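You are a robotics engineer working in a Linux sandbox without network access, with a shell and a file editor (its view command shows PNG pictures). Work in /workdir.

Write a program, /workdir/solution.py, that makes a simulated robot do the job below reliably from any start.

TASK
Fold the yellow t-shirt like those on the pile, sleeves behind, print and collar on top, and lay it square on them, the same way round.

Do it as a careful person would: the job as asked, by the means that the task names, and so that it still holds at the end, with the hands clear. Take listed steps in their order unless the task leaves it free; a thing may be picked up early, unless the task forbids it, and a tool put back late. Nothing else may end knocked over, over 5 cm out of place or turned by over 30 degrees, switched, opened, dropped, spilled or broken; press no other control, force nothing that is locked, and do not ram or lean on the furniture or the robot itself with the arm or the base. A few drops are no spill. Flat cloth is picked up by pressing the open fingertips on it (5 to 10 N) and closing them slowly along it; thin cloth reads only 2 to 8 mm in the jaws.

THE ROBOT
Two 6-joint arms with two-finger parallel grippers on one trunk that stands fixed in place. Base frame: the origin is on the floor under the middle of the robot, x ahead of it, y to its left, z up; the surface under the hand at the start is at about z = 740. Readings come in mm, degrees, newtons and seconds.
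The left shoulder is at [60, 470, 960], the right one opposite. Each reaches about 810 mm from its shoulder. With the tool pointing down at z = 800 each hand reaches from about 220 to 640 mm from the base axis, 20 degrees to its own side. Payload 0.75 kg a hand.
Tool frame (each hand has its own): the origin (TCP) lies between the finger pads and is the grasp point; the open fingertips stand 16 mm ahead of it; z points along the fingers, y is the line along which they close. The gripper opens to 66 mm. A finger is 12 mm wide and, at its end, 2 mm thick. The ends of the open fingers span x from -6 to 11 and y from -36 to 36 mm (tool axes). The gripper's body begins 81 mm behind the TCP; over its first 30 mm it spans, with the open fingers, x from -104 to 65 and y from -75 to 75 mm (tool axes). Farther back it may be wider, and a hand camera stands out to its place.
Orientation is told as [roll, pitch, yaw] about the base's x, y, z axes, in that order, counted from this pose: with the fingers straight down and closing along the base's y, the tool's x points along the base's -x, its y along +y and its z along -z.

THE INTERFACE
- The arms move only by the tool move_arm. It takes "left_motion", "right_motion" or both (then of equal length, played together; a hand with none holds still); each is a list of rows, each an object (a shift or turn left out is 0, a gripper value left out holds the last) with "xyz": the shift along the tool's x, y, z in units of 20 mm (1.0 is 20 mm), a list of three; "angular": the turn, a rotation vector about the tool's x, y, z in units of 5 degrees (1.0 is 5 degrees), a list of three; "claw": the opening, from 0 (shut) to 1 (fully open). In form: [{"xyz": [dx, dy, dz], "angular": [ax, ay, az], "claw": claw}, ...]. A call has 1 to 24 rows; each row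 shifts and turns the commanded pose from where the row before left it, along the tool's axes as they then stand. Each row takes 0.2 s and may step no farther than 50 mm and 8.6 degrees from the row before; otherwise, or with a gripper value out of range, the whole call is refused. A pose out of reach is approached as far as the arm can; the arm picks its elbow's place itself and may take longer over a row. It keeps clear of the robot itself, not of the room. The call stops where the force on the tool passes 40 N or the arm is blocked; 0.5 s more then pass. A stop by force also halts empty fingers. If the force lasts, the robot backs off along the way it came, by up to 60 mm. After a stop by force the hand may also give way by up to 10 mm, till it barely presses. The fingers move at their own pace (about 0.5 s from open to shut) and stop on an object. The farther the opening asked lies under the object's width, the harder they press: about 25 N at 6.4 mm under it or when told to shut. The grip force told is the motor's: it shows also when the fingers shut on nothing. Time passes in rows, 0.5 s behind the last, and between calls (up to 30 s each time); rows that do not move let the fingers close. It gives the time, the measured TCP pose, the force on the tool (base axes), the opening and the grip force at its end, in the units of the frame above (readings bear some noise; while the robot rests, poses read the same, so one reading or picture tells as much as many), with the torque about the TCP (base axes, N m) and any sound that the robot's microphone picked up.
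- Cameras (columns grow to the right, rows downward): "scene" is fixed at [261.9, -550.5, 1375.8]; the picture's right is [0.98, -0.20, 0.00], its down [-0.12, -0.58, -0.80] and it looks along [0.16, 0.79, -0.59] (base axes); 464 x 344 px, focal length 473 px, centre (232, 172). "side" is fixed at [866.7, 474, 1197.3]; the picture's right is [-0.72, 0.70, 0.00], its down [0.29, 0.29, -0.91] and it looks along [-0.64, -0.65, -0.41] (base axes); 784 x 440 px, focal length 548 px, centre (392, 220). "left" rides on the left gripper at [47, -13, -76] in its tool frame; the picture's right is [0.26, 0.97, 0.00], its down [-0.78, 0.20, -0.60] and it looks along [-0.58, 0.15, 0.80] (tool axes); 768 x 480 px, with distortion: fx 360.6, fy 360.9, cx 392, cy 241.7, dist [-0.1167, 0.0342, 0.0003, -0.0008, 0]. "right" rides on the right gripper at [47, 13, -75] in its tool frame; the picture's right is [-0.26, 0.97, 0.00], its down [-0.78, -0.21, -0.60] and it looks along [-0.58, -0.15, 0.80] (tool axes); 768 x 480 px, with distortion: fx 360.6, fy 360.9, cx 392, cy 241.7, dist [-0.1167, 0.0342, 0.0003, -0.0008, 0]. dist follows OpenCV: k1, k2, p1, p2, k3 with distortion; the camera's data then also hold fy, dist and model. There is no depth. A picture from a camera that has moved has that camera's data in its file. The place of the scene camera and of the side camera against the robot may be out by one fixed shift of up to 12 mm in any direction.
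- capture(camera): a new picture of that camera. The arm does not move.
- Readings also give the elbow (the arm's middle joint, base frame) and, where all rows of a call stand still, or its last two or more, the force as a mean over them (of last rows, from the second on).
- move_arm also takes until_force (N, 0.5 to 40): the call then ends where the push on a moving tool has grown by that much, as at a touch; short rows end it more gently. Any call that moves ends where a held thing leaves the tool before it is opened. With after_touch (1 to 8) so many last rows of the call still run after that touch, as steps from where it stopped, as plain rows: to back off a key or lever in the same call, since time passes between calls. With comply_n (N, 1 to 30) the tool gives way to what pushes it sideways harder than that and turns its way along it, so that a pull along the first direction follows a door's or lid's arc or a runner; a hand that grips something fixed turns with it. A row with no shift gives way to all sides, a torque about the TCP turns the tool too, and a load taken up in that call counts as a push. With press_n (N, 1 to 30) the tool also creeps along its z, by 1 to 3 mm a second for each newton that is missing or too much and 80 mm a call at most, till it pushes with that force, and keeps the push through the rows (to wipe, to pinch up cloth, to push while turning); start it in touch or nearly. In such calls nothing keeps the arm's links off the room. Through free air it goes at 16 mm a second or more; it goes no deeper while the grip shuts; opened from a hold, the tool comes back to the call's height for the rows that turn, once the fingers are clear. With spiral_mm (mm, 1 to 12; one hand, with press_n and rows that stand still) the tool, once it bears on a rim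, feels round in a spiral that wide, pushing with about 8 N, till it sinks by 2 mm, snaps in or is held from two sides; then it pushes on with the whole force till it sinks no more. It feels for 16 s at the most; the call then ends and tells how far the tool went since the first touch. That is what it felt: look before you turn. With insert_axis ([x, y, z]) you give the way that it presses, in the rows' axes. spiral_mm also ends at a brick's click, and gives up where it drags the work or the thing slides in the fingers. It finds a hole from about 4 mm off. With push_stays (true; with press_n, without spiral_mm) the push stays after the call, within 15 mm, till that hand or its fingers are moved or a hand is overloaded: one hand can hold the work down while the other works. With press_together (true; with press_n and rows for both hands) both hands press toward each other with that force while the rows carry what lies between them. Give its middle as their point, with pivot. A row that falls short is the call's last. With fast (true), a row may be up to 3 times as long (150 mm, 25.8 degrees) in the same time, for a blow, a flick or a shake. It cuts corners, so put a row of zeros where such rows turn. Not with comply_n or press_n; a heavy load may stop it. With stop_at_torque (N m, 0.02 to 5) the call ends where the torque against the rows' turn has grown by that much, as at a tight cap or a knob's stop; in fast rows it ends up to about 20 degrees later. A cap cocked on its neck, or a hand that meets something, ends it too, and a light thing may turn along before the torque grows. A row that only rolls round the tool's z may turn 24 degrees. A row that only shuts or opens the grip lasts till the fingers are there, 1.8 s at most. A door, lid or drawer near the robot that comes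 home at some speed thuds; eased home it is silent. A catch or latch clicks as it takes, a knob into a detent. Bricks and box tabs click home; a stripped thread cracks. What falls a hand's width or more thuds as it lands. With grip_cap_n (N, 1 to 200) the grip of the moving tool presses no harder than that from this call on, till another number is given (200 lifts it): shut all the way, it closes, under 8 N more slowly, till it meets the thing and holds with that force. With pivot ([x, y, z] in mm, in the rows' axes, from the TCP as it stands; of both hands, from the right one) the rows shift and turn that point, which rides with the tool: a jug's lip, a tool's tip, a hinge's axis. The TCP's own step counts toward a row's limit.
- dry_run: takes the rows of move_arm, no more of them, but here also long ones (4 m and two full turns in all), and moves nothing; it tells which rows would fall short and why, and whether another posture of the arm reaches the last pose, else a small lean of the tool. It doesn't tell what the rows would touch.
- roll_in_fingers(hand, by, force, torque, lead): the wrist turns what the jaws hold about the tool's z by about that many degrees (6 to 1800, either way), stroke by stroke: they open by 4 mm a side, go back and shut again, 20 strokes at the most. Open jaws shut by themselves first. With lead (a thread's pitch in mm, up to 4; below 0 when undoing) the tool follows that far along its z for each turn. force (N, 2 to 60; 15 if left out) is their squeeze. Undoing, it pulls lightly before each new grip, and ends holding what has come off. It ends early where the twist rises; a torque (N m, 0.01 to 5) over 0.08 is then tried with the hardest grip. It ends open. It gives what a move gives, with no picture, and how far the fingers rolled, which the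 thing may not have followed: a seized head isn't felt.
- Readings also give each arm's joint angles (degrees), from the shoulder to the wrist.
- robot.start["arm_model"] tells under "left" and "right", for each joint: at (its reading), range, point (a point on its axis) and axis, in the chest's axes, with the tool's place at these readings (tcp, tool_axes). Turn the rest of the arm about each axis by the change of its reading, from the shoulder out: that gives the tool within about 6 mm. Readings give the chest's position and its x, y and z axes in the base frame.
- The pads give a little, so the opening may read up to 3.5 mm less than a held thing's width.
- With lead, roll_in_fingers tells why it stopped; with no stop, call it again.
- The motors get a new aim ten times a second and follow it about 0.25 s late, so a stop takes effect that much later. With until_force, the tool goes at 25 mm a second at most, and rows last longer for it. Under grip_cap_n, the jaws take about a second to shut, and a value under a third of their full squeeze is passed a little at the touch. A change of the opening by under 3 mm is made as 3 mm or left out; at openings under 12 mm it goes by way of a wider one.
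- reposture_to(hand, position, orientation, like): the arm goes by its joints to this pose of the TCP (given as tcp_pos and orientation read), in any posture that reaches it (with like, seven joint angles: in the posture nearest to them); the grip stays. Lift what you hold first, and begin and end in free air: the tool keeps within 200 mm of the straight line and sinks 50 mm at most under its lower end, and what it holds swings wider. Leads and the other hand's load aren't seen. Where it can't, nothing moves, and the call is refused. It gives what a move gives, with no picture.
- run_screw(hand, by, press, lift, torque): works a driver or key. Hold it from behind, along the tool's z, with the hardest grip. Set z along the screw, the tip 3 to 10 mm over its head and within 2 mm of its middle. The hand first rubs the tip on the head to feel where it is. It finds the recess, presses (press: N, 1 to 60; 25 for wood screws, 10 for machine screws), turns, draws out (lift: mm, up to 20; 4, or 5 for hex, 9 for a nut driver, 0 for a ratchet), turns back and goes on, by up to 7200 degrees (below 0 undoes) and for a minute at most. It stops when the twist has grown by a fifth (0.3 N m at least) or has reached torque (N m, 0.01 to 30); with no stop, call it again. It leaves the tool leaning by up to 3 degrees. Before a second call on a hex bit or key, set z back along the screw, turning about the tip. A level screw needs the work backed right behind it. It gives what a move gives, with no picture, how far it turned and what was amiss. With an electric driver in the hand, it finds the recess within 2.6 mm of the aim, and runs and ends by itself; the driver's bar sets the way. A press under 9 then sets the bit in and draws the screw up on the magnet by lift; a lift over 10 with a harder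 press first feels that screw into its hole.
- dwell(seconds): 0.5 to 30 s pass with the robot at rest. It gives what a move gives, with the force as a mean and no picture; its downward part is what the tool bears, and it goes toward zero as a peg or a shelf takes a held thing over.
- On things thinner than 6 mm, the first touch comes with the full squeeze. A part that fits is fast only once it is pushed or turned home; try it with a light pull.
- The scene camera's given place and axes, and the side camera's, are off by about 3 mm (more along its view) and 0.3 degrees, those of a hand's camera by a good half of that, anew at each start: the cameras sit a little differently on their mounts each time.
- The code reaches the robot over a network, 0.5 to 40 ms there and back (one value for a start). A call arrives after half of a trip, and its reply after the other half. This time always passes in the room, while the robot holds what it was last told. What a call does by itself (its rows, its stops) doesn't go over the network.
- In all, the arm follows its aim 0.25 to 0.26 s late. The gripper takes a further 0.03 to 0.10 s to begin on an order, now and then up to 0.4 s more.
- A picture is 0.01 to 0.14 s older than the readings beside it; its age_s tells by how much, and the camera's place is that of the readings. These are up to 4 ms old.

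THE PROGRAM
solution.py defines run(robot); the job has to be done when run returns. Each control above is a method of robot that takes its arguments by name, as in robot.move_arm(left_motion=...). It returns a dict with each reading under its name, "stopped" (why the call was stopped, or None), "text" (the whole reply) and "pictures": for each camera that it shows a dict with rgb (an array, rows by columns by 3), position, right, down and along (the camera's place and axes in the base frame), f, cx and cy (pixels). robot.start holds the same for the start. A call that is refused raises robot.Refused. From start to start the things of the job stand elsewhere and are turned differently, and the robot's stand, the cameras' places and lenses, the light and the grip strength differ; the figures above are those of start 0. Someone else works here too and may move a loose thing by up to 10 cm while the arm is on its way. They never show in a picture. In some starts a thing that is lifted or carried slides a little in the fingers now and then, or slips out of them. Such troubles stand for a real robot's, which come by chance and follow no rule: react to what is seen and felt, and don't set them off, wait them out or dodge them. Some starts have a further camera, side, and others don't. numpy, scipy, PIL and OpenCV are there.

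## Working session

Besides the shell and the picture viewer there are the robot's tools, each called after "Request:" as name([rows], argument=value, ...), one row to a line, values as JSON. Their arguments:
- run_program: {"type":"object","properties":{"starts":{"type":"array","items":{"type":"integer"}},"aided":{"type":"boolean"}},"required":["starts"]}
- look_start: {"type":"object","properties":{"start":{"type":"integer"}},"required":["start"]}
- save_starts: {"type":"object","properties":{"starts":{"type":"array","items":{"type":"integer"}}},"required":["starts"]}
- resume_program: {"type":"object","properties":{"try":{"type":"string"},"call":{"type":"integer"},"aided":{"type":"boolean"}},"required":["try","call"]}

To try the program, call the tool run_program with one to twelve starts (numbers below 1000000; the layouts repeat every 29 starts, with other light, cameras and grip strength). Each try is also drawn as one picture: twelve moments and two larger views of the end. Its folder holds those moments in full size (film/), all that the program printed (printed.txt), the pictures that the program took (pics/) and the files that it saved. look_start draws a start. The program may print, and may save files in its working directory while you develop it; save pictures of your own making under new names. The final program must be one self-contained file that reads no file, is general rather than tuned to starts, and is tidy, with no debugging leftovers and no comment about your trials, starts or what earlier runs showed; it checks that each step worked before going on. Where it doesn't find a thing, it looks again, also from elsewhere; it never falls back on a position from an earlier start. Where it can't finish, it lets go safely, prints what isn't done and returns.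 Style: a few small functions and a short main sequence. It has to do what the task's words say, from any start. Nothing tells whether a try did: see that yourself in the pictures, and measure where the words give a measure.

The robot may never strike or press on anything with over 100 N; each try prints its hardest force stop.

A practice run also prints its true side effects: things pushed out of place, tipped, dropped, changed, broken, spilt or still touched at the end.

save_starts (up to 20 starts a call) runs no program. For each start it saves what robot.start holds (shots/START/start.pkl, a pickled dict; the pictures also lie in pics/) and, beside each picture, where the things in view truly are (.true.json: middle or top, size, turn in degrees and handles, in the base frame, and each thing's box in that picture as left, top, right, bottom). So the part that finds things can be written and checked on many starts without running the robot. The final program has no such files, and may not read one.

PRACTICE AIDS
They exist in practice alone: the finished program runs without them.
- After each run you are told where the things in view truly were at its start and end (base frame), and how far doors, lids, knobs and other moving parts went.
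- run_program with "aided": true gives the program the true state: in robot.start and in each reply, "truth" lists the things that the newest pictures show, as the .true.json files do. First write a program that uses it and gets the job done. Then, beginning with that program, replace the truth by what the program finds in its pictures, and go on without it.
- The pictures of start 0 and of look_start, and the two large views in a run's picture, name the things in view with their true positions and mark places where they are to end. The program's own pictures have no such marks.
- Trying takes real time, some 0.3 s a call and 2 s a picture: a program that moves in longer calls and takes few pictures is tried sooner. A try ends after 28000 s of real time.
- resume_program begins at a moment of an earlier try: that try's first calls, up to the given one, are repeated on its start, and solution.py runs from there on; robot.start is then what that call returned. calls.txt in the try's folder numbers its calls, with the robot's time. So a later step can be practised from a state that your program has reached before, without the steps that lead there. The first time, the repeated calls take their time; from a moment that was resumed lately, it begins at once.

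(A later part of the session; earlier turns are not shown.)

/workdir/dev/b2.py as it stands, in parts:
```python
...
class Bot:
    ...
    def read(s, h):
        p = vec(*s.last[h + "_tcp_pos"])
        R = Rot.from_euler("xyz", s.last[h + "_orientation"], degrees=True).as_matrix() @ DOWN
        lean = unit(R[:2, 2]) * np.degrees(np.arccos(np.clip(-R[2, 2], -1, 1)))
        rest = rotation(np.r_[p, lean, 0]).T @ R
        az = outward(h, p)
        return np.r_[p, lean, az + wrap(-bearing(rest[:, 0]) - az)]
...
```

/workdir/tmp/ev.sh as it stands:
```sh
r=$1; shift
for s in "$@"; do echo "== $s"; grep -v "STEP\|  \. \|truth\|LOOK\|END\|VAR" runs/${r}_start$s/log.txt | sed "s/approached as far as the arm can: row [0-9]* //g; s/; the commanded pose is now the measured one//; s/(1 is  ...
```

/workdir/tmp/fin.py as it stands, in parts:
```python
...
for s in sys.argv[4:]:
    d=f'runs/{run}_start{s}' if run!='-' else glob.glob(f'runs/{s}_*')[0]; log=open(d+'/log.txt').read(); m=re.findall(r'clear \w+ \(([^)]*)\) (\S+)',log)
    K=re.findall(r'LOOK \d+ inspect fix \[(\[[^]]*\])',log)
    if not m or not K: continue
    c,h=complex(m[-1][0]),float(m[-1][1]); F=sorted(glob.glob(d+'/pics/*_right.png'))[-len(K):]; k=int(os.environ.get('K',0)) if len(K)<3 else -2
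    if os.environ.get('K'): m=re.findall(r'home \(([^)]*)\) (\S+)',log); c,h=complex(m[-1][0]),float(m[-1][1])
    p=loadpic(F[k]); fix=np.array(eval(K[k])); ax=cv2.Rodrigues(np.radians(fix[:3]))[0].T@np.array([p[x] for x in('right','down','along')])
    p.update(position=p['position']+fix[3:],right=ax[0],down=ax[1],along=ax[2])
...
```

Request:
run_program(starts=[0,5,6,7,8,9,10,11,12,18,22,28], aided=true)

```text
start 0: the program ran to its end; ended at 210 s after 120 calls; force stops 0; side effects: none; picture: runs/052_start0/film.png
truly, at the start (base frame, mm): yellow t-shirt middle [474.0, 209.0, 777.0], its own corners (two of the hem, then the upper outer ends) [[443.0, 243.0, 741.0], [484.0, 215.0, 742.0], [469.0, 103.0, 741.0], [457.0, 170.0, 741.0]], the middle of its top edge [473.0, 175.0, 801.0], 16% lying open
truly, at the end (base frame, mm): yellow t-shirt middle [539.0, -480.0, 795.0], its own corners (two of the hem, then the upper outer ends) [[619.0, -356.0, 783.0], [655.0, -557.0, 786.0], [589.0, -451.0, 796.0], [603.0, -500.0, 786.0]], the middle of its top edge [654.0, -460.0, 783.0], 29% lying open
The shirt lies folded on the pile.

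start 5: the program ran to its end; ended at 187 s after 116 calls; force stops 0; side effects: none; picture: runs/052_start5/film.png
truly, at the start (base frame, mm): yellow t-shirt middle [359.0, 240.0, 777.0], its own corners (two of the hem, then the upper outer ends) [[345.0, 285.0, 741.0], [370.0, 241.0, 742.0], [308.0, 147.0, 741.0], [326.0, 212.0, 741.0]], the middle of its top edge [343.0, 211.0, 801.0], 16% lying open; folded yellow t-shirt middle [460.0, -322.0, 771.0], turned -79.0 degrees; folded yellow t-shirt middle [471.0, -310.0, 750.0], turned -82.0 degrees
truly, at the end (base frame, mm): yellow t-shirt middle [455.0, -324.0, 795.0], its own corners (two of the hem, then the upper outer ends) [[572.0, -279.0, 787.0], [559.0, -389.0, 788.0], [511.0, -273.0, 803.0], [489.0, -389.0, 791.0]], the middle of its top edge [574.0, -322.0, 788.0], 25% lying open
The shirt lies folded on the pile.

start 6: the program ran to its end; ended at 212 s after 140 calls; force stops 0; side effects: none; picture: runs/052_start6/film.png
truly, at the start (base frame, mm): yellow t-shirt middle [409.0, 224.0, 777.0], its own corners (two of the hem, then the upper outer ends) [[385.0, 265.0, 741.0], [420.0, 228.0, 742.0], [381.0, 122.0, 741.0], [384.0, 190.0, 741.0]], the middle of its top edge [400.0, 192.0, 801.0], 16% lying open; folded yellow t-shirt middle [537.0, -403.0, 771.0], turned -74.0 degrees
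truly, at the end (base frame, mm): yellow t-shirt middle [539.0, -414.0, 793.0], its own corners (two of the hem, then the upper outer ends) [[620.0, -322.0, 790.0], [585.0, -480.0, 783.0], [659.0, -428.0, 782.0], [598.0, -434.0, 785.0]], the middle of its top edge [657.0, -352.0, 772.0], 31% lying open
The shirt lies folded on the pile.

start 7: the program ran to its end; ended at 215 s after 138 calls; force stops 1, the hardest at 40 N; side effects: none; picture: runs/052_start7/film.png
truly, at the start (base frame, mm): yellow t-shirt middle [391.0, 174.0, 777.0], its own corners (two of the hem, then the upper outer ends) [[371.0, 217.0, 741.0], [402.0, 177.0, 742.0], [353.0, 75.0, 741.0], [362.0, 142.0, 741.0]], the middle of its top edge [379.0, 143.0, 801.0], 16% lying open; folded yellow t-shirt middle [431.0, -416.0, 771.0], turned -102.0 degrees; folded yellow t-shirt middle [440.0, -419.0, 750.0], turned -105.0 degrees
truly, at the end (base frame, mm): yellow t-shirt middle [417.0, -418.0, 796.0], its own corners (two of the hem, then the upper outer ends) [[535.0, -413.0, 787.0], [463.0, -525.0, 788.0], [498.0, -399.0, 806.0], [425.0, -478.0, 790.0]], the middle of its top edge [531.0, -462.0, 783.0], 26% lying open
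The shirt lies folded on the pile.

start 8: the program ran to its end; ended at 199 s after 125 calls; force stops 1, the hardest at 40 N; side effects: none; picture: runs/052_start8/film.png
truly, at the start (base frame, mm): yellow t-shirt middle [380.0, 260.0, 777.0], its own corners (two of the hem, then the upper outer ends) [[355.0, 300.0, 741.0], [390.0, 264.0, 742.0], [354.0, 157.0, 741.0], [355.0, 225.0, 741.0]], the middle of its top edge [372.0, 227.0, 801.0], 16% lying open; folded yellow t-shirt middle [411.0, -285.0, 771.0], turned -88.0 degrees; folded yellow t-shirt middle [420.0, -280.0, 750.0], turned -90.0 degrees
truly, at the end (base frame, mm): yellow t-shirt middle [402.0, -293.0, 794.0], its own corners (two of the hem, then the upper outer ends) [[520.0, -234.0, 787.0], [490.0, -358.0, 794.0], [474.0, -262.0, 796.0], [445.0, -357.0, 803.0]], the middle of its top edge [522.0, -308.0, 783.0], 27% lying open
The shirt lies folded on the pile.

start 9: the program ran to its end; ended at 202 s after 128 calls; force stops 0; side effects: none; picture: runs/052_start9/film.png
truly, at the start (base frame, mm): yellow t-shirt middle [440.0, 193.0, 777.0], its own corners (two of the hem, then the upper outer ends) [[429.0, 239.0, 741.0], [452.0, 194.0, 742.0], [385.0, 103.0, 741.0], [407.0, 168.0, 741.0]], the middle of its top edge [423.0, 165.0, 801.0], 16% lying open; folded yellow t-shirt middle [513.0, -432.0, 771.0], turned -110.0 degrees; folded yellow t-shirt middle [523.0, -430.0, 750.0], turned -113.0 degrees
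truly, at the end (base frame, mm): yellow t-shirt middle [393.0, 161.0, 753.0], its own corners (two of the hem, then the upper outer ends) [[275.0, 143.0, 767.0], [402.0, 170.0, 774.0], [349.0, 215.0, 757.0], [345.0, 98.0, 762.0]], the middle of its top edge [254.0, 169.0, 742.0], 28% lying open
truly, parts that move: door turns from 0 (shut) to 100 (open) degrees: 0 at the start, 0 to 0 on the way, 0 at the end
Setback: stopped in row 2 (right hand): the arm was blocked; the commanded pose is now the measured one

start 10: the program ran to its end; ended at 226 s after 144 calls; force stops 0; side effects: none; picture: runs/052_start10/film.png
truly, at the start (base frame, mm): yellow t-shirt middle [444.0, 265.0, 777.0], its own corners (two of the hem, then the upper outer ends) [[427.0, 309.0, 741.0], [455.0, 268.0, 742.0], [401.0, 169.0, 741.0], [414.0, 236.0, 741.0]], the middle of its top edge [431.0, 235.0, 801.0], 16% lying open; folded yellow t-shirt middle [405.0, -290.0, 771.0], turned -98.0 degrees; folded yellow t-shirt middle [415.0, -295.0, 750.0], turned -101.0 degrees
truly, at the end (base frame, mm): yellow t-shirt middle [393.0, -285.0, 796.0], its own corners (two of the hem, then the upper outer ends) [[539.0, -280.0, 783.0], [449.0, -420.0, 798.0], [436.0, -271.0, 809.0], [431.0, -362.0, 793.0]], the middle of its top edge [476.0, -355.0, 796.0], 27% lying open
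The shirt lies folded on the pile.

start 11: the program ran to its end; ended at 254 s after 166 calls; force stops 1, the hardest at 40 N; side effects: none; picture: runs/052_start11/film.png
truly, at the start (base frame, mm): yellow t-shirt middle [463.0, 129.0, 777.0], its own corners (two of the hem, then the upper outer ends) [[454.0, 175.0, 741.0], [474.0, 129.0, 742.0], [403.0, 41.0, 741.0], [428.0, 105.0, 741.0]], the middle of its top edge [444.0, 101.0, 801.0], 16% lying open; folded yellow t-shirt middle [473.0, -420.0, 771.0], turned -104.0 degrees; folded yellow t-shirt middle [483.0, -421.0, 750.0], turned -107.0 degrees
truly, at the end (base frame, mm): yellow t-shirt middle [474.0, -414.0, 796.0], its own corners (two of the hem, then the upper outer ends) [[576.0, -388.0, 784.0], [529.0, -497.0, 784.0], [514.0, -409.0, 802.0], [547.0, -460.0, 786.0]], the middle of its top edge [572.0, -495.0, 759.0], 29% lying open
The shirt lies folded on the pile.

start 12: the program ran to its end; ended at 191 s after 120 calls; force stops 0; side effects: none; picture: runs/052_start12/film.png
truly, at the start (base frame, mm): yellow t-shirt middle [345.0, 160.0, 777.0], its own corners (two of the hem, then the upper outer ends) [[314.0, 195.0, 741.0], [354.0, 166.0, 742.0], [336.0, 54.0, 741.0], [326.0, 121.0, 741.0]], the middle of its top edge [342.0, 127.0, 801.0], 16% lying open; folded yellow t-shirt middle [402.0, -358.0, 771.0], turned -99.0 degrees; folded yellow t-shirt middle [411.0, -363.0, 750.0], turned -102.0 degrees
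truly, at the end (base frame, mm): yellow t-shirt middle [392.0, -344.0, 797.0], its own corners (two of the hem, then the upper outer ends) [[509.0, -295.0, 783.0], [462.0, -434.0, 791.0], [454.0, -303.0, 813.0], [417.0, -415.0, 801.0]], the middle of its top edge [511.0, -379.0, 783.0], 26% lying open
The shirt lies folded on the pile.

start 18: the program ran to its end; ended at 261 s after 154 calls; force stops 0; side effects: none; picture: runs/052_start18/film.png
truly, at the start (base frame, mm): yellow t-shirt middle [478.0, 199.0, 777.0], its own corners (two of the hem, then the upper outer ends) [[461.0, 243.0, 741.0], [489.0, 202.0, 742.0], [435.0, 103.0, 741.0], [448.0, 169.0, 741.0]], the middle of its top edge [465.0, 169.0, 801.0], 16% lying open; folded yellow t-shirt middle [463.0, -450.0, 771.0], turned -117.0 degrees; folded yellow t-shirt middle [473.0, -446.0, 750.0], turned -120.0 degrees
truly, at the end (base frame, mm): yellow t-shirt middle [373.0, 202.0, 753.0], its own corners (two of the hem, then the upper outer ends) [[343.0, -19.0, 758.0], [392.0, -43.0, 745.0], [466.0, 346.0, 769.0], [320.0, 395.0, 745.0]], the middle of its top edge [412.0, 379.0, 747.0], 38% lying open
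Setback: the shirt is not folded to the pile's size
Setback: the collar does not show

start 22: the program ran to its end; ended at 201 s after 124 calls; force stops 1, the hardest at 40 N; side effects: none; picture: runs/052_start22/film.png
truly, at the start (base frame, mm): yellow t-shirt middle [419.0, 172.0, 777.0], its own corners (two of the hem, then the upper outer ends) [[391.0, 210.0, 741.0], [429.0, 177.0, 742.0], [403.0, 67.0, 741.0], [398.0, 135.0, 741.0]], the middle of its top edge [414.0, 139.0, 801.0], 16% lying open; folded yellow t-shirt middle [416.0, -482.0, 771.0], turned -60.0 degrees; folded yellow t-shirt middle [422.0, -474.0, 750.0], turned -62.0 degrees
truly, at the end (base frame, mm): yellow t-shirt middle [429.0, -473.0, 794.0], its own corners (two of the hem, then the upper outer ends) [[527.0, -394.0, 789.0], [571.0, -540.0, 791.0], [459.0, -413.0, 797.0], [477.0, -515.0, 787.0]], the middle of its top edge [541.0, -433.0, 795.0], 27% lying open
The shirt lies folded on the pile.

start 28: the program ran to its end; ended at 153 s after 91 calls; force stops 0; side effects: none; picture: runs/052_start28/film.png
truly, at the start (base frame, mm): yellow t-shirt middle [499.0, 162.0, 777.0], its own corners (two of the hem, then the upper outer ends) [[464.0, 193.0, 741.0], [508.0, 168.0, 742.0], [503.0, 56.0, 741.0], [485.0, 121.0, 741.0]], the middle of its top edge [500.0, 128.0, 801.0], 16% lying open; folded yellow t-shirt middle [549.0, -396.0, 771.0], turned -65.0 degrees; folded yellow t-shirt middle [556.0, -388.0, 750.0], turned -68.0 degrees
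truly, at the end (base frame, mm): yellow t-shirt middle [394.0, 139.0, 751.0], its own corners (two of the hem, then the upper outer ends) [[340.0, -112.0, 742.0], [387.0, -94.0, 742.0], [311.0, 297.0, 748.0], [459.0, 234.0, 759.0]], the middle of its top edge [399.0, 341.0, 742.0], 49% lying open
Setback: the collar does not show
```

```bash
cd /workdir; W=135 sh tmp/ev.sh 052 0 5 7 8 12 22 6 9 10 11 18 28 | grep -v "clock\|left edge\|tail\|clear True"; python3 - <<'EOF'
import re
s=open('tmp/fin.py').read()
s=s.replace("log=open(d+'/log.txt').read(); m=","full=open(d+'/log.txt').read(); log=full[:full.rfind('on pile')] if 'on pile' in full else ''; m=")
s=s.replace("F=sorted(glob.glob(d+'/pics/*_right.png'))[-len(K):]; k=int(os.environ.get('K',0)) if len(K)<3 else -2","back=len(re.findall(r'LOOK',full[len(log):])); F=sorted(glob.glob(d+'/pics/*_right.png'))[:-back or None]; k=-1")
s=s.replace("    if os.environ.get('K'): m=re.findall(r'home \(([^)]*)\) (\S+)',log); c,h=complex(m[-1][0]),float(m[-1][1])\n","")
open('tmp/fin.py','w').write(s)
EOF
python3 tmp/fin.py 052 5 1.1 0 5 7 8 12 22 6 10 11
```

```text
== 0
50s #29 diagonal True False -130.9 127316.0
78s #41 flat True (423+330j) -91.8 -91.8 101.3 4.3 (472+147j)
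103s #53 flat False (395+407j) -93.6 -89.3 102.6 3.2 (488+152j)
117s #64 strip (392+156j) 86.8 (464.3 182.6 7.8) 173.5 192.8
137s #76 bundle (386+63j) 83.8 (246.9 198.1 2.6)
149s #84 bundle (384+147j) -177.9 (235.0 202.3 12.0)
151s #86 home (566-477j) 24.8
151s #86 fetch (441-157j) 17.9 653.7 0.0
164s #94 fetch (446-151j) 18.2 11.7 0.0
166s #97 bundle (383+147j) -177.1 (234.7 204.7 13.2)
191s #108 on pile (-1+13j) -133.9 115.5 -116.9 134.0 1.8 (244.5 244.1 4.5)
191s #108 return (25+331j) -6.6
206s #116 laden False (547-486j) 13.6 (241.8 236.2 3.4)
208s #118 laden False (548-486j) 13.4 (243.2 233.9 4.6)
210s #120 laden True (547-486j) 13.3 (243.6 233.9 4.7)
210s #120 return (-21-1j) -11.5
== 5
47s #29 diagonal True False -134.1 115800.0
67s #41 flat True (415+348j) -83.1 -91.2 92.1 5.9 (447+220j)
88s #53 flat False (408+409j) -96.3 -90.8 108.9 6.9 (496+135j)
104s #64 strip (391+161j) 83.9 (470.0 173.1 12.5) 147.8 189.7
124s #76 bundle (384+70j) 80.7 (251.1 186.2 3.1)
136s #84 bundle (387+135j) -176.5 (241.6 188.9 3.2)
138s #86 home (457-327j) 8.9
138s #86 fetch (431-161j) 8.9 291.9 0.0
150s #94 fetch (434-161j) 10.8 12.5 0.0
152s #97 bundle (387+134j) -176.5 (241.4 189.9 3.9)
173s #108 on pile (-1+7j) -132.9 123.1 -117.3 109.6 -3.5 (242.9 225.2 3.6)
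173s #108 return (3+152j) 1.9
187s #116 laden True (457-332j) 0.2 (246.1 217.2 2.6)
187s #116 return (-1-5j) -8.8
== 7
47s #29 diagonal True False -135.5 111184.0
66s #41 flat True (421+349j) -87.4 -93.9 88.6 9.0 (461+175j)
88s #53 flat False (399+417j) -97.2 -91.0 93.7 10.1 (482+164j)
104s #64 strip (393+167j) 82.3 (477.7 180.1 17.0) 167.3 198.4
124s #76 bundle (387+75j) 78.5 (243.7 193.6 7.8)
137s #84 bundle (394+135j) -178.6 (234.0 195.0 13.4)
139s #86 clear False (429-417j) -14.8 (236.0 212.3 11.0)
141s #88 clear False (427-416j) -14.4 (235.7 211.3 11.8)
143s #90 clear False (427-416j) -14.4 (235.7 211.3 11.8)
145s #92 clear False (428-417j) -14.9 (236.7 210.3 11.8)
145s #92 home (428-417j) -14.9
145s #92 fetch (429-169j) 14.8 477.6 0.0
154s #97 !! stopped in row 4 (right hand): the force on the tool passed its limit at 40 N (the readings are from after the stop) []
157s #100 fetch (438-164j) 12.2 82.0 0.0
168s #108 fetch (443-159j) 11.7 34.4 0.0
180s #119 bundle (395+135j) -178.3 (234.2 195.6 13.4)
201s #130 on pile (2+6j) -123.7 121.8 -118.9 114.7 -0.8 (238.4 232.3 4.9)
201s #130 return (-42+240j) 27.6
215s #138 laden True (420-422j) -21.4 (253.2 217.1 5.1)
215s #138 return (-7-7j) -6.4
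== 8
46s #29 diagonal True False -131.9 127932.0
70s #41 flat True (417+336j) -92.0 -93.6 94.9 12.8 (475+149j)
91s #53 flat False (401+412j) -93.3 -91.1 100.4 6.6 (491+155j)
106s #64 strip (390+161j) 84.2 (475.2 180.0 11.6) 158.7 191.9
127s #76 bundle (380+67j) 78.4 (250.5 191.7 4.4)
140s #84 bundle (387+116j) -176.7 (240.7 195.3 11.2)
142s #86 clear False (409-293j) 0.8 (235.5 216.8 14.1)
144s #88 home (408-291j) 0.6
144s #88 fetch (407-155j) 0.6 192.4 0.4
151s #92 !! stopped in row 2 (right hand): the force on the tool passed its limit at 40 N (the readings are from after the stop) []
154s #95 fetch (406-160j) 3.0 73.5 0.0
164s #103 fetch (411-161j) 6.0 7.9 0.0
166s #106 bundle (387+116j) -176.6 (241.1 196.9 11.0)
186s #117 on pile (-2+6j) -139.2 117.1 -118.4 116.2 -1.5 (252.6 229.8 5.0)
186s #117 return (6+113j) 5.4
199s #125 laden True (406-301j) -6.5 (259.2 225.9 10.7)
199s #125 return (-2-10j) -7.1
== 12
46s #29 diagonal True False -131.8 114776.0
65s #41 flat True (412+345j) -84.6 -90.8 87.3 9.6 (455+181j)
86s #53 flat False (404+403j) -96.3 -91.9 97.7 10.9 (485+145j)
102s #64 strip (389+157j) 83.3 (466.5 170.4 9.9) 156.7 183.2
128s #80 bundle (378+62j) 74.8 (236.4 181.0 4.1)
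140s #88 bundle (393+116j) -176.7 (223.9 183.6 4.7)
142s #90 home (406-357j) -11.1
142s #90 fetch (411-165j) 8.1 338.2 0.0
154s #98 fetch (422-162j) 7.2 5.9 0.0
156s #101 bundle (393+116j) -176.3 (224.5 184.9 4.3)
177s #112 on pile (4-3j) -130.6 123.5 -116.1 104.2 -3.0 (242.9 217.9 4.6)
177s #112 return (-20+187j) 18.3
191s #120 laden True (398-347j) -17.2 (254.3 207.2 2.6)
191s #120 return (-11+9j) -6.1
== 22
47s #29 diagonal True False -134.2 121460.0
67s #41 flat True (409+335j) -84.5 -93.2 81.4 12.0 (450+206j)
88s #53 flat False (405+400j) -90.6 -90.8 98.0 11.4 (477+145j)
104s #64 strip (389+159j) 80.0 (467.1 172.8 16.0) 159.0 189.3
125s #76 bundle (372+72j) 72.7 (245.5 189.8 10.2)
138s #84 bundle (386+123j) -180.0 (235.1 194.4 10.0)
140s #86 home (418-482j) 29.0
140s #86 fetch (399-146j) -4.6 542.8 3.1
150s #91 !! stopped in row 4 (right hand): the force on the tool passed its limit at 40 N (the readings are from after the stop) []
153s #94 fetch (404-156j) 0.7 63.5 0.0
163s #102 fetch (411-155j) 2.1 7.1 0.0
165s #105 bundle (386+121j) -179.6 (234.5 194.6 9.9)
186s #116 on pile (-14+7j) -140.7 117.0 -114.6 113.6 2.6 (247.9 224.1 4.9)
186s #116 return (148+282j) -27.3
201s #124 laden True (441-468j) 14.9 (243.2 219.1 2.1)
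201s #124 return (26+1j) -14.2
== 6
45s #29 diagonal True False -134.6 117168.0
65s #41 flat True (423+332j) -86.4 -91.4 104.3 9.1 (461+159j)
86s #53 flat False (406+403j) -95.3 -90.6 107.5 4.7 (495+143j)
101s #64 strip (389+153j) 81.3 (474.4 186.5 13.4) 172.8 200.7
121s #76 bundle (365+53j) 80.4 (252.2 196.4 7.8)
134s #84 bundle (391+149j) -179.1 (244.8 195.0 4.7)
135s #86 home (535-399j) 14.6
135s #86 fetch (458-155j) 14.6 487.6 0.0
147s #94 clear False (483-163j) 12.0 (233.1 229.2 1.3)
148s #96 clear False (482-163j) 12.2 (232.3 228.5 1.5)
151s #98 clear False (482-163j) 12.2 (232.3 228.5 1.5)
153s #100 clear False (483-163j) 12.0 (233.8 228.7 1.8)
153s #100 fetch (477-139j) 15.4 41.1 0.0
163s #108 clear False (485-148j) 14.0 (232.4 229.2 1.6)
165s #110 clear False (484-149j) 14.2 (232.0 228.5 1.5)
167s #112 clear False (484-149j) 14.2 (232.0 228.5 1.5)
169s #114 clear False (485-148j) 14.0 (233.1 229.0 1.8)
169s #114 fetch (481-133j) 14.6 18.0 0.0
172s #117 bundle (391+148j) -178.9 (244.3 195.8 4.1)
198s #132 on pile (27+27j) -127.0 141.2 -124.9 133.0 6.2 (250.5 236.7 11.5)
198s #132 return (15+256j) -0.6
212s #140 laden True (539-410j) 13.5 (247.0 235.3 9.0)
212s #140 return (1-11j) -1.1
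== 9
47s #29 diagonal True False -137.2 121660.0
67s #41 flat True (425+346j) -86.1 -92.6 100.6 12.1 (458+161j)
89s #53 flat False (412+408j) -95.2 -91.6 109.8 3.3 (500+135j)
105s #64 strip (387+161j) 80.2 (476.8 185.7 10.8) 171.8 194.1
126s #76 bundle (370+47j) 78.6 (293.3 194.2 12.2)
139s #84 bundle (388+155j) -178.7 (279.9 191.6 14.6)
140s #86 home (515-437j) -22.0
140s #86 fetch (460-146j) 19.4 616.4 0.0
153s #94 fetch (477-140j) 15.7 41.6 0.0
163s #102 fetch (478-137j) 17.3 18.7 0.0
165s #105 bundle (388+153j) -177.8 (278.0 192.5 14.5)
165s #105 SETBACK lay_on_pile the right hand does not reach the cloth
169s #107 return (-136+252j) 39.3
184s #115 laden True (812-647j) -7.2 (248.4 174.1 29.3)
184s #115 return (355-83j) 14.8
187s #117 !! None ['right hand out of reach, (row 1: joint 2 at its end ; short by 7.0 mm and 0.0 degrees)']
189s #118 !! None ['right hand out of reach, (row 5: joint 2, 6 at its end ; short by 13.0 mm and 4.0 degrees)']
190s #119 !! None ['right hand out of reach, (row 3: joint 2, 6 at its end ; short by 17.0 mm and 7.0 degrees)']
193s #122 laden True (830-645j) -5.8 (216.8 171.9 39.5)
193s #122 return (370-74j) 16.3
196s #123 !! None ['right hand out of reach, (row 6: joint 6 at its end ; short by 79.0 mm and 12.0 degrees)']
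197s #124 !! stopped in row 2 (right hand): the arm was blocked ['right hand out of reach, (row 2: joint 2, 6 at its end ; short by 22.
197s #124 SETBACK slide_pile stopped in row 2 (right hand): the arm was blocked
== 10
44s #29 diagonal True False -128.8 130780.0
67s #41 flat True (417+327j) -99.3 -93.7 94.7 4.3 (473+67j)
92s #53 flat False (397+413j) -93.1 -91.4 101.6 5.4 (474+143j)
111s #64 strip (374+172j) 80.3 (462.5 178.5 8.9) 153.4 190.7
130s #76 bundle (355+86j) 75.1 (259.7 187.6 10.9)
142s #84 bundle (393+119j) 176.7 (252.0 183.8 6.2)
144s #86 home (405-289j) -10.0
144s #86 fetch (410-161j) 5.3 211.7 0.0
155s #94 fetch (429-147j) 4.4 28.7 0.4
165s #102 fetch (438-136j) 3.6 12.4 0.1
167s #105 bundle (393+118j) 176.6 (251.9 184.5 5.5)
187s #116 on pile (-18+10j) -129.9 122.9 -116.5 129.1 0.2 (242.6 233.9 10.0)
187s #116 return (10+141j) 13.7
201s #124 laden False (793-512j) -11.8 (189.4 206.9 44.8)
203s #126 laden True (811-523j) 1.6 (249.6 192.3 33.6)
203s #126 return (440-159j) 11.6
208s #128 !! None ['right hand out of reach, (row 4: joint 2, 6 at its end ; short by 16.0 mm and 1.0 degrees)']
209s #129 !! None ['right hand out of reach, (row 4: joint 2, 6 at its end ; short by 13.0 mm and 5.0 degrees)']
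210s #130 !! None ['right hand out of reach, (row 3: joint 2, 6 at its end ; short by 17.0 mm and 6.0 degrees)']
213s #133 laden False (793-512j) 1.6 (204.6 171.7 45.7)
215s #135 laden True (800-527j) 1.9 (270.6 201.3 21.5)
215s #135 return (431-166j) 11.9
219s #137 !! None ['right hand out of reach, (row 4: joint 6 at its end ; short by 17.0 mm and 1.0 degrees)']
220s #138 !! None ['right hand out of reach, (row 4: joint 2, 6 at its end ; short by 5.0 mm and 2.0 degrees)']
221s #139 !! None ['right hand out of reach, (row 3: joint 2, 6 at its end ; short by 6.0 mm and 3.0 degrees)']
224s #142 laden False (792-509j) 0.9 (196.5 171.2 49.6)
226s #144 laden True (799-523j) 2.0 (271.5 195.8 29.1)
== 11
47s #29 diagonal True False -130.3 110404.0
70s #41 flat True (421+338j) -81.3 -88.0 94.0 12.4 (453+207j)
95s #53 flat False (423+395j) -87.8 -88.3 117.4 2.8 (454+161j)
109s #64 strip (421+159j) 87.1 (460.8 207.1 8.1) 202.7 212.2
137s #80 bundle (408+56j) 80.5 (237.8 213.8 9.4)
149s #88 bundle (392+137j) -176.3 (228.7 214.3 11.6)
151s #90 home (479-420j) -16.4
151s #90 fetch (453-157j) 15.3 532.3 0.0
160s #95 !! stopped in row 4 (right hand): the force on the tool passed its limit at 40 N (the readings are from after the stop) []
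163s #98 clear False (485-193j) 8.3 (231.7 239.7 1.8)
164s #100 clear False (485-194j) 8.5 (231.4 238.9 1.0)
167s #102 clear False (485-194j) 8.5 (231.4 238.9 0.9)
169s #104 clear False (485-194j) 8.4 (232.6 238.9 1.8)
169s #104 fetch (473-147j) 16.1 97.3 0.4
179s #112 clear False (483-161j) 14.4 (232.1 239.8 1.9)
181s #114 clear False (483-162j) 14.9 (230.8 238.7 1.7)
183s #116 clear False (483-162j) 14.9 (230.8 238.7 1.7)
185s #118 clear False (484-161j) 14.8 (232.2 239.6 1.8)
185s #118 fetch (477-138j) 15.3 36.4 0.0
196s #126 clear False (483-156j) 14.5 (232.0 239.5 2.0)
197s #128 clear False (483-157j) 14.9 (231.4 239.1 1.6)
200s #130 clear False (483-157j) 14.9 (231.4 239.1 1.6)
202s #132 clear False (484-156j) 14.9 (232.5 239.7 1.8)
204s #135 bundle (392+137j) -176.1 (230.1 215.6 10.2)
225s #146 on pile (24-14j) -115.0 134.4 -125.0 124.5 -0.9 (245.0 246.5 2.7)
225s #146 return (-69+255j) 31.3
240s #154 laden False (462-439j) -26.5 (251.4 232.0 6.3)
242s #156 laden False (462-440j) -27.0 (249.2 229.9 2.9)
244s #158 laden True (462-440j) -27.1 (249.2 230.3 2.8)
244s #158 return (-10-24j) -10.8
254s #166 laden True (478-419j) -28.7 (250.9 231.3 5.6)
254s #166 return (-1+1j) -12.3
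== 18
47s #29 diagonal True False -134.4 108120.0
66s #41 flat True (421+342j) -85.0 -90.1 102.1 12.3 (460+172j)
88s #53 flat False (399+410j) -95.2 -91.1 98.7 6.9 (498+162j)
102s #64 strip (395+155j) 86.1 (486.3 184.9 7.5) 172.9 193.6
123s #76 bundle (384+24j) 83.3 (332.2 188.3 15.2)
123s #76 SETBACK turn_shirt the shirt is not folded to the pile's size
168s #104 diagonal True False -107.4 91900.0
193s #116 flat True (433+311j) -106.9 -90.5 116.4 16.4 (462-37j)
209s #122 !! None ["right hand out of reach, (row 17: the arm would meet the robot's body; short by 9.0 mm and 0.0 degrees)"]
214s #128 flat False (421+383j) -112.4 -82.1 134.9 8.5 (415+8j)
235s #140 flat True (401+332j) -109.5 -87.1 108.6 20.0 (406+92j)
258s #152 SETBACK fold_near_side the collar does not show
== 28
45s #29 diagonal True False -136.2 116048.0
65s #41 flat True (411+332j) -86.8 -86.6 113.7 103.7 (385+85j)
86s #53 flat False (390+387j) -96.4 -89.7 103.8 2.6 (401+189j)
107s #65 flat True (379+327j) -94.6 -90.3 101.1 15.9 (472+66j)
129s #77 flat False (391+394j) -96.7 -87.5 93.4 17.4 (384+192j)
150s #89 SETBACK fold_near_side the collar does not show<stdin>:5: SyntaxWarning: invalid escape sequence '\('
```

View /workdir/tmp/a.png

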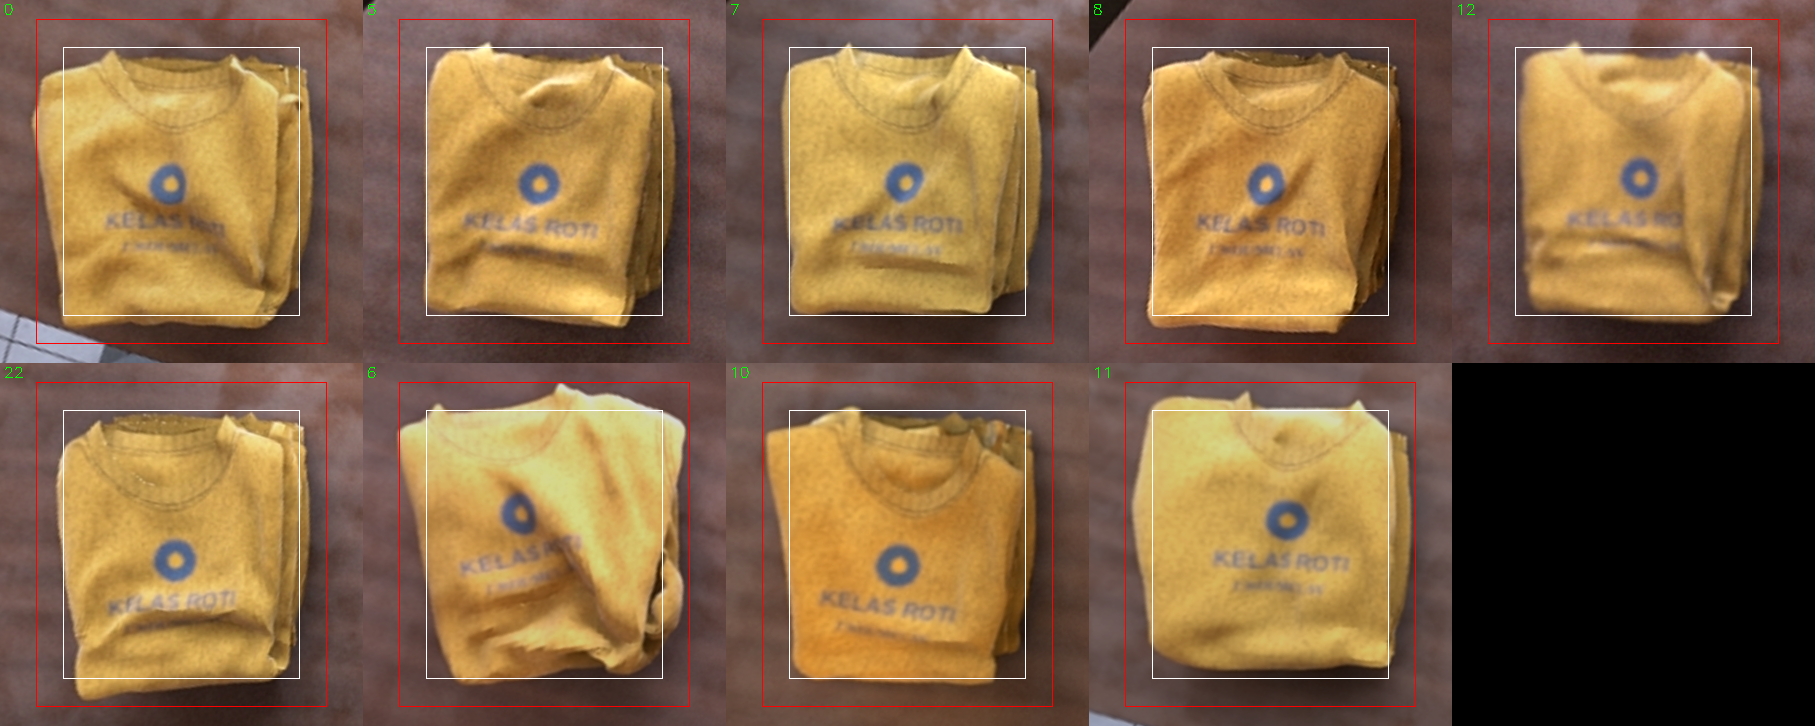

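```bash
cd /workdir && for s in 7 8 11 22 6; do echo == $s; awk '/home/{p=1} /STEP lay_on/{p=0} p' runs/052_start$s/log.txt | grep -v "LOOK\|  \. left\|STEP" | grep -v " 1270" | sed 's/truth {.*}/truth/' | cut -c1-150 | uniq | awk '!/clear False/ || !f++' | grep -v "truth \[\]" | head -24; done
```

```text
== 7
145s #92 home (428-417j) -14.9
145s #92 fetch (429-169j) 14.8 477.6 0.0
148s #93   . right 5 [ 406. -565.  867.    5.   19.   75.] err [4. 4. 2.] F [ 0. -0.  2.] w 65.8
150s #94   . right 7 [ 417. -524.  767.    5.   19.   75.] err [1. 3. 1.] F [ 2. -3. -1.] w 65.8
152s #95   . right 4 [ 450. -443.  766.    2.   20.   85.] err [ 1. -5.  5.] F [-6. -5. 11.] w 65.8
153s #96   . right 4 [ 468. -357.  762.   -2.   20.   95.] err [  7. -16.  11.] F [-5. -6. 10.] w 65.8
154s #97 !! stopped in row 4 (right hand): the force on the tool passed its limit at 40 N (the readings are from after the stop); the commanded pose i
156s #98   . right 4 [ 490. -347.  892.   -2.   20.   99.] err [-2. -2. -6.] F [-0.  0. -3.] w 65.8
157s #100 clear True (448-211j) 11.2 (232.4 225.5 1.4)
157s #100 fetch (438-164j) 12.2 82.0 0.0
160s #101   . right 5 [ 479. -356.  867.   -4.   20.  101.] err [0. 1. 5.] F [0. 1. 1.] w 65.8
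162s #102   . right 7 [ 471. -315.  767.   -4.   20.  101.] err [ 3. -6.  5.] F [-1. -2.  5.] w 65.5
163s #103   . right 2 [ 468. -299.  762.   -4.   20.  102.] err [  8. -18.  10.] F [-5. -7. 13.] w 65.1
164s #104   . right 2 [ 466. -283.  759.   -4.   20.  102.] err [ 12. -24.  13.] F [ -3. -11.  17.] w 66.1
165s #105   . right 2 [ 463. -267.  759.   -4.   20.  102.] err [ 15. -25.  13.] F [ -2. -11.  16.] w 65.8
166s #106   . right 4 [ 468. -292.  879.   -4.   20.  102.] err [-4. -3. -5.] F [ 0. -1. -3.] w 65.8
168s #108 clear True (448-182j) 11.3 (231.9 227.1 1.8)
168s #108 fetch (443-159j) 11.7 34.4 0.0
170s #109   . right 5 [ 480. -327.  867.   -4.   20.  101.] err [ 2. -8.  3.] F [1. 0. 1.] w 65.8
172s #110   . right 7 [ 472. -286.  767.   -4.   20.  101.] err [ 4. -6.  4.] F [-2. -2.  4.] w 65.5
173s #111   . right 2 [ 470. -278.  763.   -4.   20.  101.] err [  6. -13.   7.] F [-8. -6. 10.] w 65.1
174s #112   . right 2 [ 469. -270.  760.   -4.   20.  102.] err [  9. -19.  10.] F [ -7. -10.  15.] w 65.1
175s #113   . right 2 [ 468. -262.  759.   -4.   20.  102.] err [ 12. -22.  11.] F [ -6. -10.  15.] w 66.1
176s #114   . right 4 [ 473. -287.  879.   -4.   20.  102.] err [-2. -3. -8.] F [ 0.  1. -4.] w 65.8
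== 8
144s #88 home (408-291j) 0.6
144s #88 fetch (407-155j) 0.6 192.4 0.4
147s #89   . right 5 [ 410. -439.  867.   -0.   20.   91.] err [2. 5. 5.] F [0. 0. 2.] w 66.0
149s #90   . right 7 [ 409. -397.  767.   -0.   20.   91.] err [3. 2. 3.] F [ 2. -1.  2.] w 66.0
150s #91   . right 2 [ 409. -352.  764.   -0.   20.   91.] err [ 7. -8.  7.] F [-5. -8. 11.] w 66.0
151s #92 !! stopped in row 2 (right hand): the force on the tool passed its limit at 40 N (the readings are from after the stop); the commanded pose i
152s #93   . right 4 [ 420. -358.  890.    2.   21.   89.] err [-4. -2. -7.] F [-0.  0. -3.] w 66.0
154s #95 clear True (409-223j) 3.0 (236.8 221.5 1.9)
154s #95 fetch (406-160j) 3.0 73.5 0.0
156s #96   . right 5 [ 417. -372.  867.   -1.   20.   93.] err [2. 0. 6.] F [0. 1. 2.] w 66.0
158s #97   . right 7 [ 415. -330.  767.   -1.   20.   93.] err [-2. -5.  2.] F [-5. -1.  3.] w 66.0
159s #98   . right 2 [ 414. -308.  765.   -1.   20.   93.] err [  4. -12.   4.] F [-4. -7.  7.] w 66.0
160s #99   . right 2 [ 413. -287.  763.   -1.   20.   93.] err [  7. -16.   6.] F [ -4. -10.  14.] w 66.0
161s #100   . right 2 [ 412. -266.  761.   -1.   20.   93.] err [ 10. -20.   8.] F [ -5. -11.  17.] w 66.0
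162s #101   . right 4 [ 413. -291.  881.   -1.   20.   93.] err [-5. -2. -8.] F [-0.  1. -3.] w 66.0
164s #103 clear True (413-177j) 6.0 (236.3 222.9 2.2)
164s #103 fetch (411-161j) 6.0 7.9 0.0
166s #106 bundle (387+116j) -176.6 (241.1 196.9 11.0)
== 11
151s #90 home (479-420j) -16.4
151s #90 fetch (453-157j) 15.3 532.3 0.0
154s #91   . right 5 [ 463. -570.  867.    6.   19.   74.] err [2. 3. 3.] F [ 0. -1.  2.] w 66.0
156s #92   . right 7 [ 475. -530.  767.    6.   19.   74.] err [ 1. -2.  1.] F [-0. -3.  3.] w 66.0
157s #93   . right 4 [ 503. -441.  766.    2.   20.   84.] err [ 2. -9.  4.] F [-6. -4. 10.] w 66.0
158s #94   . right 4 [ 514. -348.  762.   -2.   20.   95.] err [  9. -19.  10.] F [-3. -5.  8.] w 66.0
160s #95 !! stopped in row 4 (right hand): the force on the tool passed its limit at 40 N (the readings are from after the stop); the commanded pose i
161s #96   . right 4 [ 537. -308.  897.   -2.   20.  102.] err [-3. -6. -9.] F [ 0. -0. -5.] w 66.0
163s #98 clear False (485-193j) 8.3 (231.7 239.7 1.8)
169s #104 fetch (473-147j) 16.1 97.3 0.4
171s #105   . right 5 [ 534. -336.  867.   -3.   20.   98.] err [ 0. -5.  7.] F [-0. -0.  2.] w 66.0
173s #106   . right 7 [ 528. -295.  767.   -3.   20.   98.] err [  2. -10.   3.] F [-7. -2.  3.] w 65.9
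174s #107   . right 2 [ 529. -277.  764.   -4.   20.  101.] err [  7. -17.   6.] F [-8. -5.  7.] w 66.0
175s #108   . right 2 [ 529. -260.  761.   -5.   19.  104.] err [ 10. -24.   9.] F [-6. -8. 10.] w 66.0
176s #109   . right 2 [ 529. -242.  759.   -6.   19.  106.] err [ 15. -27.  12.] F [-6. -9. 12.] w 66.0
177s #110   . right 4 [ 535. -266.  879.   -6.   19.  106.] err [ -3.  -4. -12.] F [ 0. -0. -3.] w 66.0
185s #118 fetch (477-138j) 15.3 36.4 0.0
188s #119   . right 5 [ 524. -304.  867.   -5.   19.  105.] err [ 2. -3.  7.] F [-0. -0.  2.] w 66.0
190s #120   . right 7 [ 513. -263.  767.   -5.   19.  105.] err [ 6. -7.  6.] F [ 1. -1.  4.] w 65.8
191s #121   . right 2 [ 512. -255.  761.   -5.   19.  105.] err [  9. -14.  10.] F [-5. -4. 11.] w 65.0
192s #122   . right 2 [ 510. -248.  759.   -5.   19.  105.] err [ 12. -20.  13.] F [-9. -8. 13.] w 65.0
193s #123   . right 2 [ 508. -240.  759.   -5.   19.  105.] err [ 14. -26.  13.] F [-7. -9. 15.] w 66.0
194s #124   . right 4 [ 515. -264.  879.   -5.   19.  105.] err [ -2.  -5. -12.] F [-0. -0. -3.] w 66.0
204s #135 bundle (392+137j) -176.1 (230.1 215.6 10.2)
== 22
140s #86 home (418-482j) 29.0
140s #86 fetch (399-146j) -4.6 542.8 3.1
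143s #87   . right 5 [ 463. -626.  867.  -10.   17.  119.] err [ 3. -3.  2.] F [ 0. -1.  2.] w 66.0
145s #88   . right 7 [ 443. -589.  767.  -10.   17.  119.] err [ 2.  1. -5.] F [ 7. -3. -2.] w 66.0
147s #89   . right 6 [ 394. -484.  772.   -6.   19.  108.] err [ 6. -4. -0.] F [ 4. -4.  1.] w 66.0
148s #90   . right 6 [ 366. -369.  767.   -2.   20.   97.] err [10. -8.  4.] F [ 4. -6.  6.] w 66.0
150s #91 !! stopped in row 4 (right hand): the force on the tool passed its limit at 40 N (the readings are from after the stop); the commanded pose i
151s #92   . right 4 [ 370. -359.  891.    1.   20.   92.] err [-3. -1. -7.] F [-0. -0. -4.] w 66.0
153s #94 clear True (393-219j) 3.3 (236.2 216.4 1.8)
153s #94 fetch (404-156j) 0.7 63.5 0.0
155s #95   . right 5 [ 373. -369.  867.   -1.   20.   93.] err [4. 1. 8.] F [-0.  0.  1.] w 66.0
157s #96   . right 7 [ 371. -327.  767.   -1.   20.   93.] err [-1. -4.  3.] F [-5. -3.  4.] w 65.7
158s #97   . right 2 [ 372. -306.  764.   -1.   20.   92.] err [  4. -10.   5.] F [-5. -6. 10.] w 66.0
159s #98   . right 2 [ 375. -284.  762.   -1.   20.   92.] err [  7. -11.   5.] F [-6. -8. 11.] w 65.7
160s #99   . right 2 [ 377. -263.  761.   -0.   20.   91.] err [  9. -12.   6.] F [-2. -4.  3.] w 66.0
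161s #100   . right 4 [ 377. -288.  881.   -0.   20.   91.] err [-4. -3. -6.] F [-1. -1. -3.] w 66.0
163s #102 clear True (411-163j) 1.7 (233.9 218.1 2.5)
163s #102 fetch (411-155j) 2.1 7.1 0.0
165s #105 bundle (386+121j) -179.6 (234.5 194.6 9.9)
== 6
135s #86 home (535-399j) 14.6
135s #86 fetch (458-155j) 14.6 487.6 0.0
138s #87   . right 5 [ 578. -541.  867.   -5.   19.  105.] err [-5.  1. -4.] F [-11.   3.  -0.] w 66.0
140s #88   . right 7 [ 568. -501.  767.   -5.   19.  105.] err [ -3.  -4. -11.] F [11. -5. -3.] w 66.0
141s #89   . right 4 [ 542. -419.  772.   -5.   19.  105.] err [-1. -4. -8.] F [ 8. -2. -1.] w 66.0
143s #90   . right 4 [ 516. -338.  772.   -5.   19.  105.] err [ 4. -8. -3.] F [ 8. -2. -1.] w 66.0
144s #91   . right 4 [ 490. -257.  770.   -5.   19.  105.] err [  9. -11.   4.] F [ 5. -3.  6.] w 66.0
145s #92   . right 4 [ 496. -281.  890.   -5.   19.  105.] err [ -6.   3. -11.] F [ 0.  0. -4.] w 66.0
147s #94 clear False (483-163j) 12.0 (233.1 229.2 1.3)
153s #100 fetch (477-139j) 15.4 41.1 0.0
156s #101   . right 5 [ 532. -304.  867.   -4.   20.  102.] err [2. 4. 4.] F [ 1. -1.  2.] w 66.0
158s #102   . right 7 [ 524. -263.  767.   -4.   20.  102.] err [ 1. -4.  3.] F [-5. -3.  4.] w 66.0
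158s #103   . right 2 [ 524. -254.  764.   -5.   19.  103.] err [ 4. -9.  6.] F [-9. -7.  9.] w 66.0
160s #104   . right 2 [ 524. -246.  761.   -5.   19.  104.] err [  7. -13.   9.] F [-9. -7. 10.] w 66.0
160s #105   . right 2 [ 524. -237.  759.   -5.   19.  105.] err [  9. -16.  11.] F [-8. -9. 13.] w 66.0
162s #106   . right 4 [ 530. -261.  879.   -5.   19.  105.] err [ -5.   2. -14.] F [ 0. -0. -3.] w 66.0
169s #114 fetch (481-133j) 14.6 18.0 0.0
172s #117 bundle (391+148j) -178.9 (244.3 195.8 4.1)
```

```bash
cd /workdir && grep -n "def push" -A22 tmp/c_job_v2.py | head -50; ls runs/052_start11 | tr '\n' ' '; ls runs/052_start11/pics | tr '\n' ' '; cat tmp/sh.py; cat tmp/sl.py; cat runs/052_start11/calls.txt | sed -n 88,100p | cut -c1-200
```

```text
calls.txt film film.png log.txt pics printed.txt solution.py top01_None.png top02_None.png top03_spread.png top04_lay_out.png top05_fold_near_side.png top06_fold_near_side.png top07_fold_hem.png top08_stack.png top09_turn_shirt.png top10_turn_shirt.png top11_stack.png top12_slide_pile.png top13_slide_pile.png top14_slide_pile.png top15_slide_pile.png top16_slide_pile.png top17_slide_pile.png top18_slide_pile.png top19_slide_pile.png top20_slide_pile.png top21_slide_pile.png top22_slide_pile.png top23_slide_pile.png top24_stack.png top25_inspect.png top26_slide_pile.png top27_slide_pile.png top28_slide_pile.png top29_slide_pile.png 000_left.json 000_left.png 000_right.json 000_right.png 000_scene.json 000_scene.png 000_side.json 000_side.png 002_left.json 002_left.png 003_right.json 003_right.png 006_right.json 006_right.png 008_left.json 008_left.png 009_right.json 009_right.png 010_scene.json 010_scene.png 021_right.json 021_right.png 034_left.json 034_left.png 035_scene.json 035_scene.png 047_left.json 047_left.png 048_right.json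 048_right.png 049_scene.json 049_scene.png 061_left.json 061_left.png 062_right.json 062_right.png 063_scene.json 063_scene.png 074_left.json 074_left.png 075_right.json 075_right.png 076_scene.json 076_scene.png 092_right.json 092_right.png 094_left.json 094_left.png 095_scene.json 095_scene.png 103_left.json 103_left.png 104_scene.json 104_scene.png 106_right.json 106_right.png 115_right.json 115_right.png 117_right.json 117_right.png 119_right.json 119_right.png 122_right.json 122_right.png 131_right.json 131_right.png 133_right.json 133_right.png 135_right.json 135_right.png 137_right.json 137_right.png 146_right.json 146_right.png 148_right.json 148_right.png 150_right.json 150_right.png 153_right.json 153_right.png 155_left.json 155_left.png 156_scene.json 156_scene.png 168_right.json 168_right.png 177_right.json 177_right.png 180_right.json 180_right.png 182_right.json 182_right.png 191_right.json 191_right.png # sh.py RUN cols scale  start[:i,j,k|:pattern] ...   -> tmp/a.png
import sys,glob,cv2,numpy as np,os
sys.path.insert(0,'/workdir/tmp'); from geo import grid
run,cols,sc=sys.argv[1],int(sys.argv[2]),float(sys.argv[3]); L=[]
X=eval(os.environ.get('X','(160,820)')); Y=eval(os.environ.get('Y','(-330,560)'))
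for a in sys.argv[4:]:
    s,*sel=a.split(':'); F=sorted(glob.glob(f'runs/{run}_start{s}/top*.png'))
    if sel:
        F=[f for k in sel[0].split(',') for f in ([g for g in F if os.path.basename(g).startswith(f'top{int(k):02d}')] if k.isdigit() else F[int(k):][:1] if k[0]=='-' else [g for g in F if k in g])]
    for f in F:
        im=cv2.imread(f)[(X[0]-120)//2:(X[1]-120)//2,(Y[0]+780)//2:(Y[1]+780)//2][::-1,::-1]
        im=cv2.resize(im,None,fx=sc,fy=sc,interpolation=cv2.INTER_AREA if sc<1 else cv2.INTER_CUBIC)
        cv2.putText(im,s+':'+os.path.basename(f)[3:-4][:14],(3,12),0,.42,(0,255,0)); L.append(im)
cv2.imwrite('tmp/a.png',grid(L,cols))
# sl.py RUN starts: pile slides
import sys,re
for s in sys.argv[2:]:
    L=open(f'runs/{sys.argv[1]}_start{s}/log.txt').read().split('\n'); print('==',s); on=0; last=None
    for l in L:
        if ' home ' in l: print(l); on=1
        if 'STEP slide_pile' in l: k=0
        if on and 'truth' in l:
            m=re.findall(r'\(\[([-\d.]+), ([-\d.]+)\], ([-\d.]+)\)',l); t=' '.join(f'({float(a):.0f},{float(b):.0f},{float(c):.0f})' for a,b,c in m)
            if t and t!=last: print('   slabs',t); last=t
        if 'STEP slide_pile' in l: sl=3
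        elif on and '  . right' in l and globals().get('sl',0):
            sl-=1
            if sl==1: print('  ',l[l.index('['):])
88 150.1 s capture
89 151.2 s move_arm
90 151.2 s capture
91 153.8 s move_arm
92 155.7 s move_arm
93 157.1 s move_arm
94 158.4 s move_arm
95 160.1 s move_arm
96 161.4 s move_arm
97 163.0 s move_arm
98 163.0 s capture
99 164.5 s move_arm
100 164.5 s capture
```

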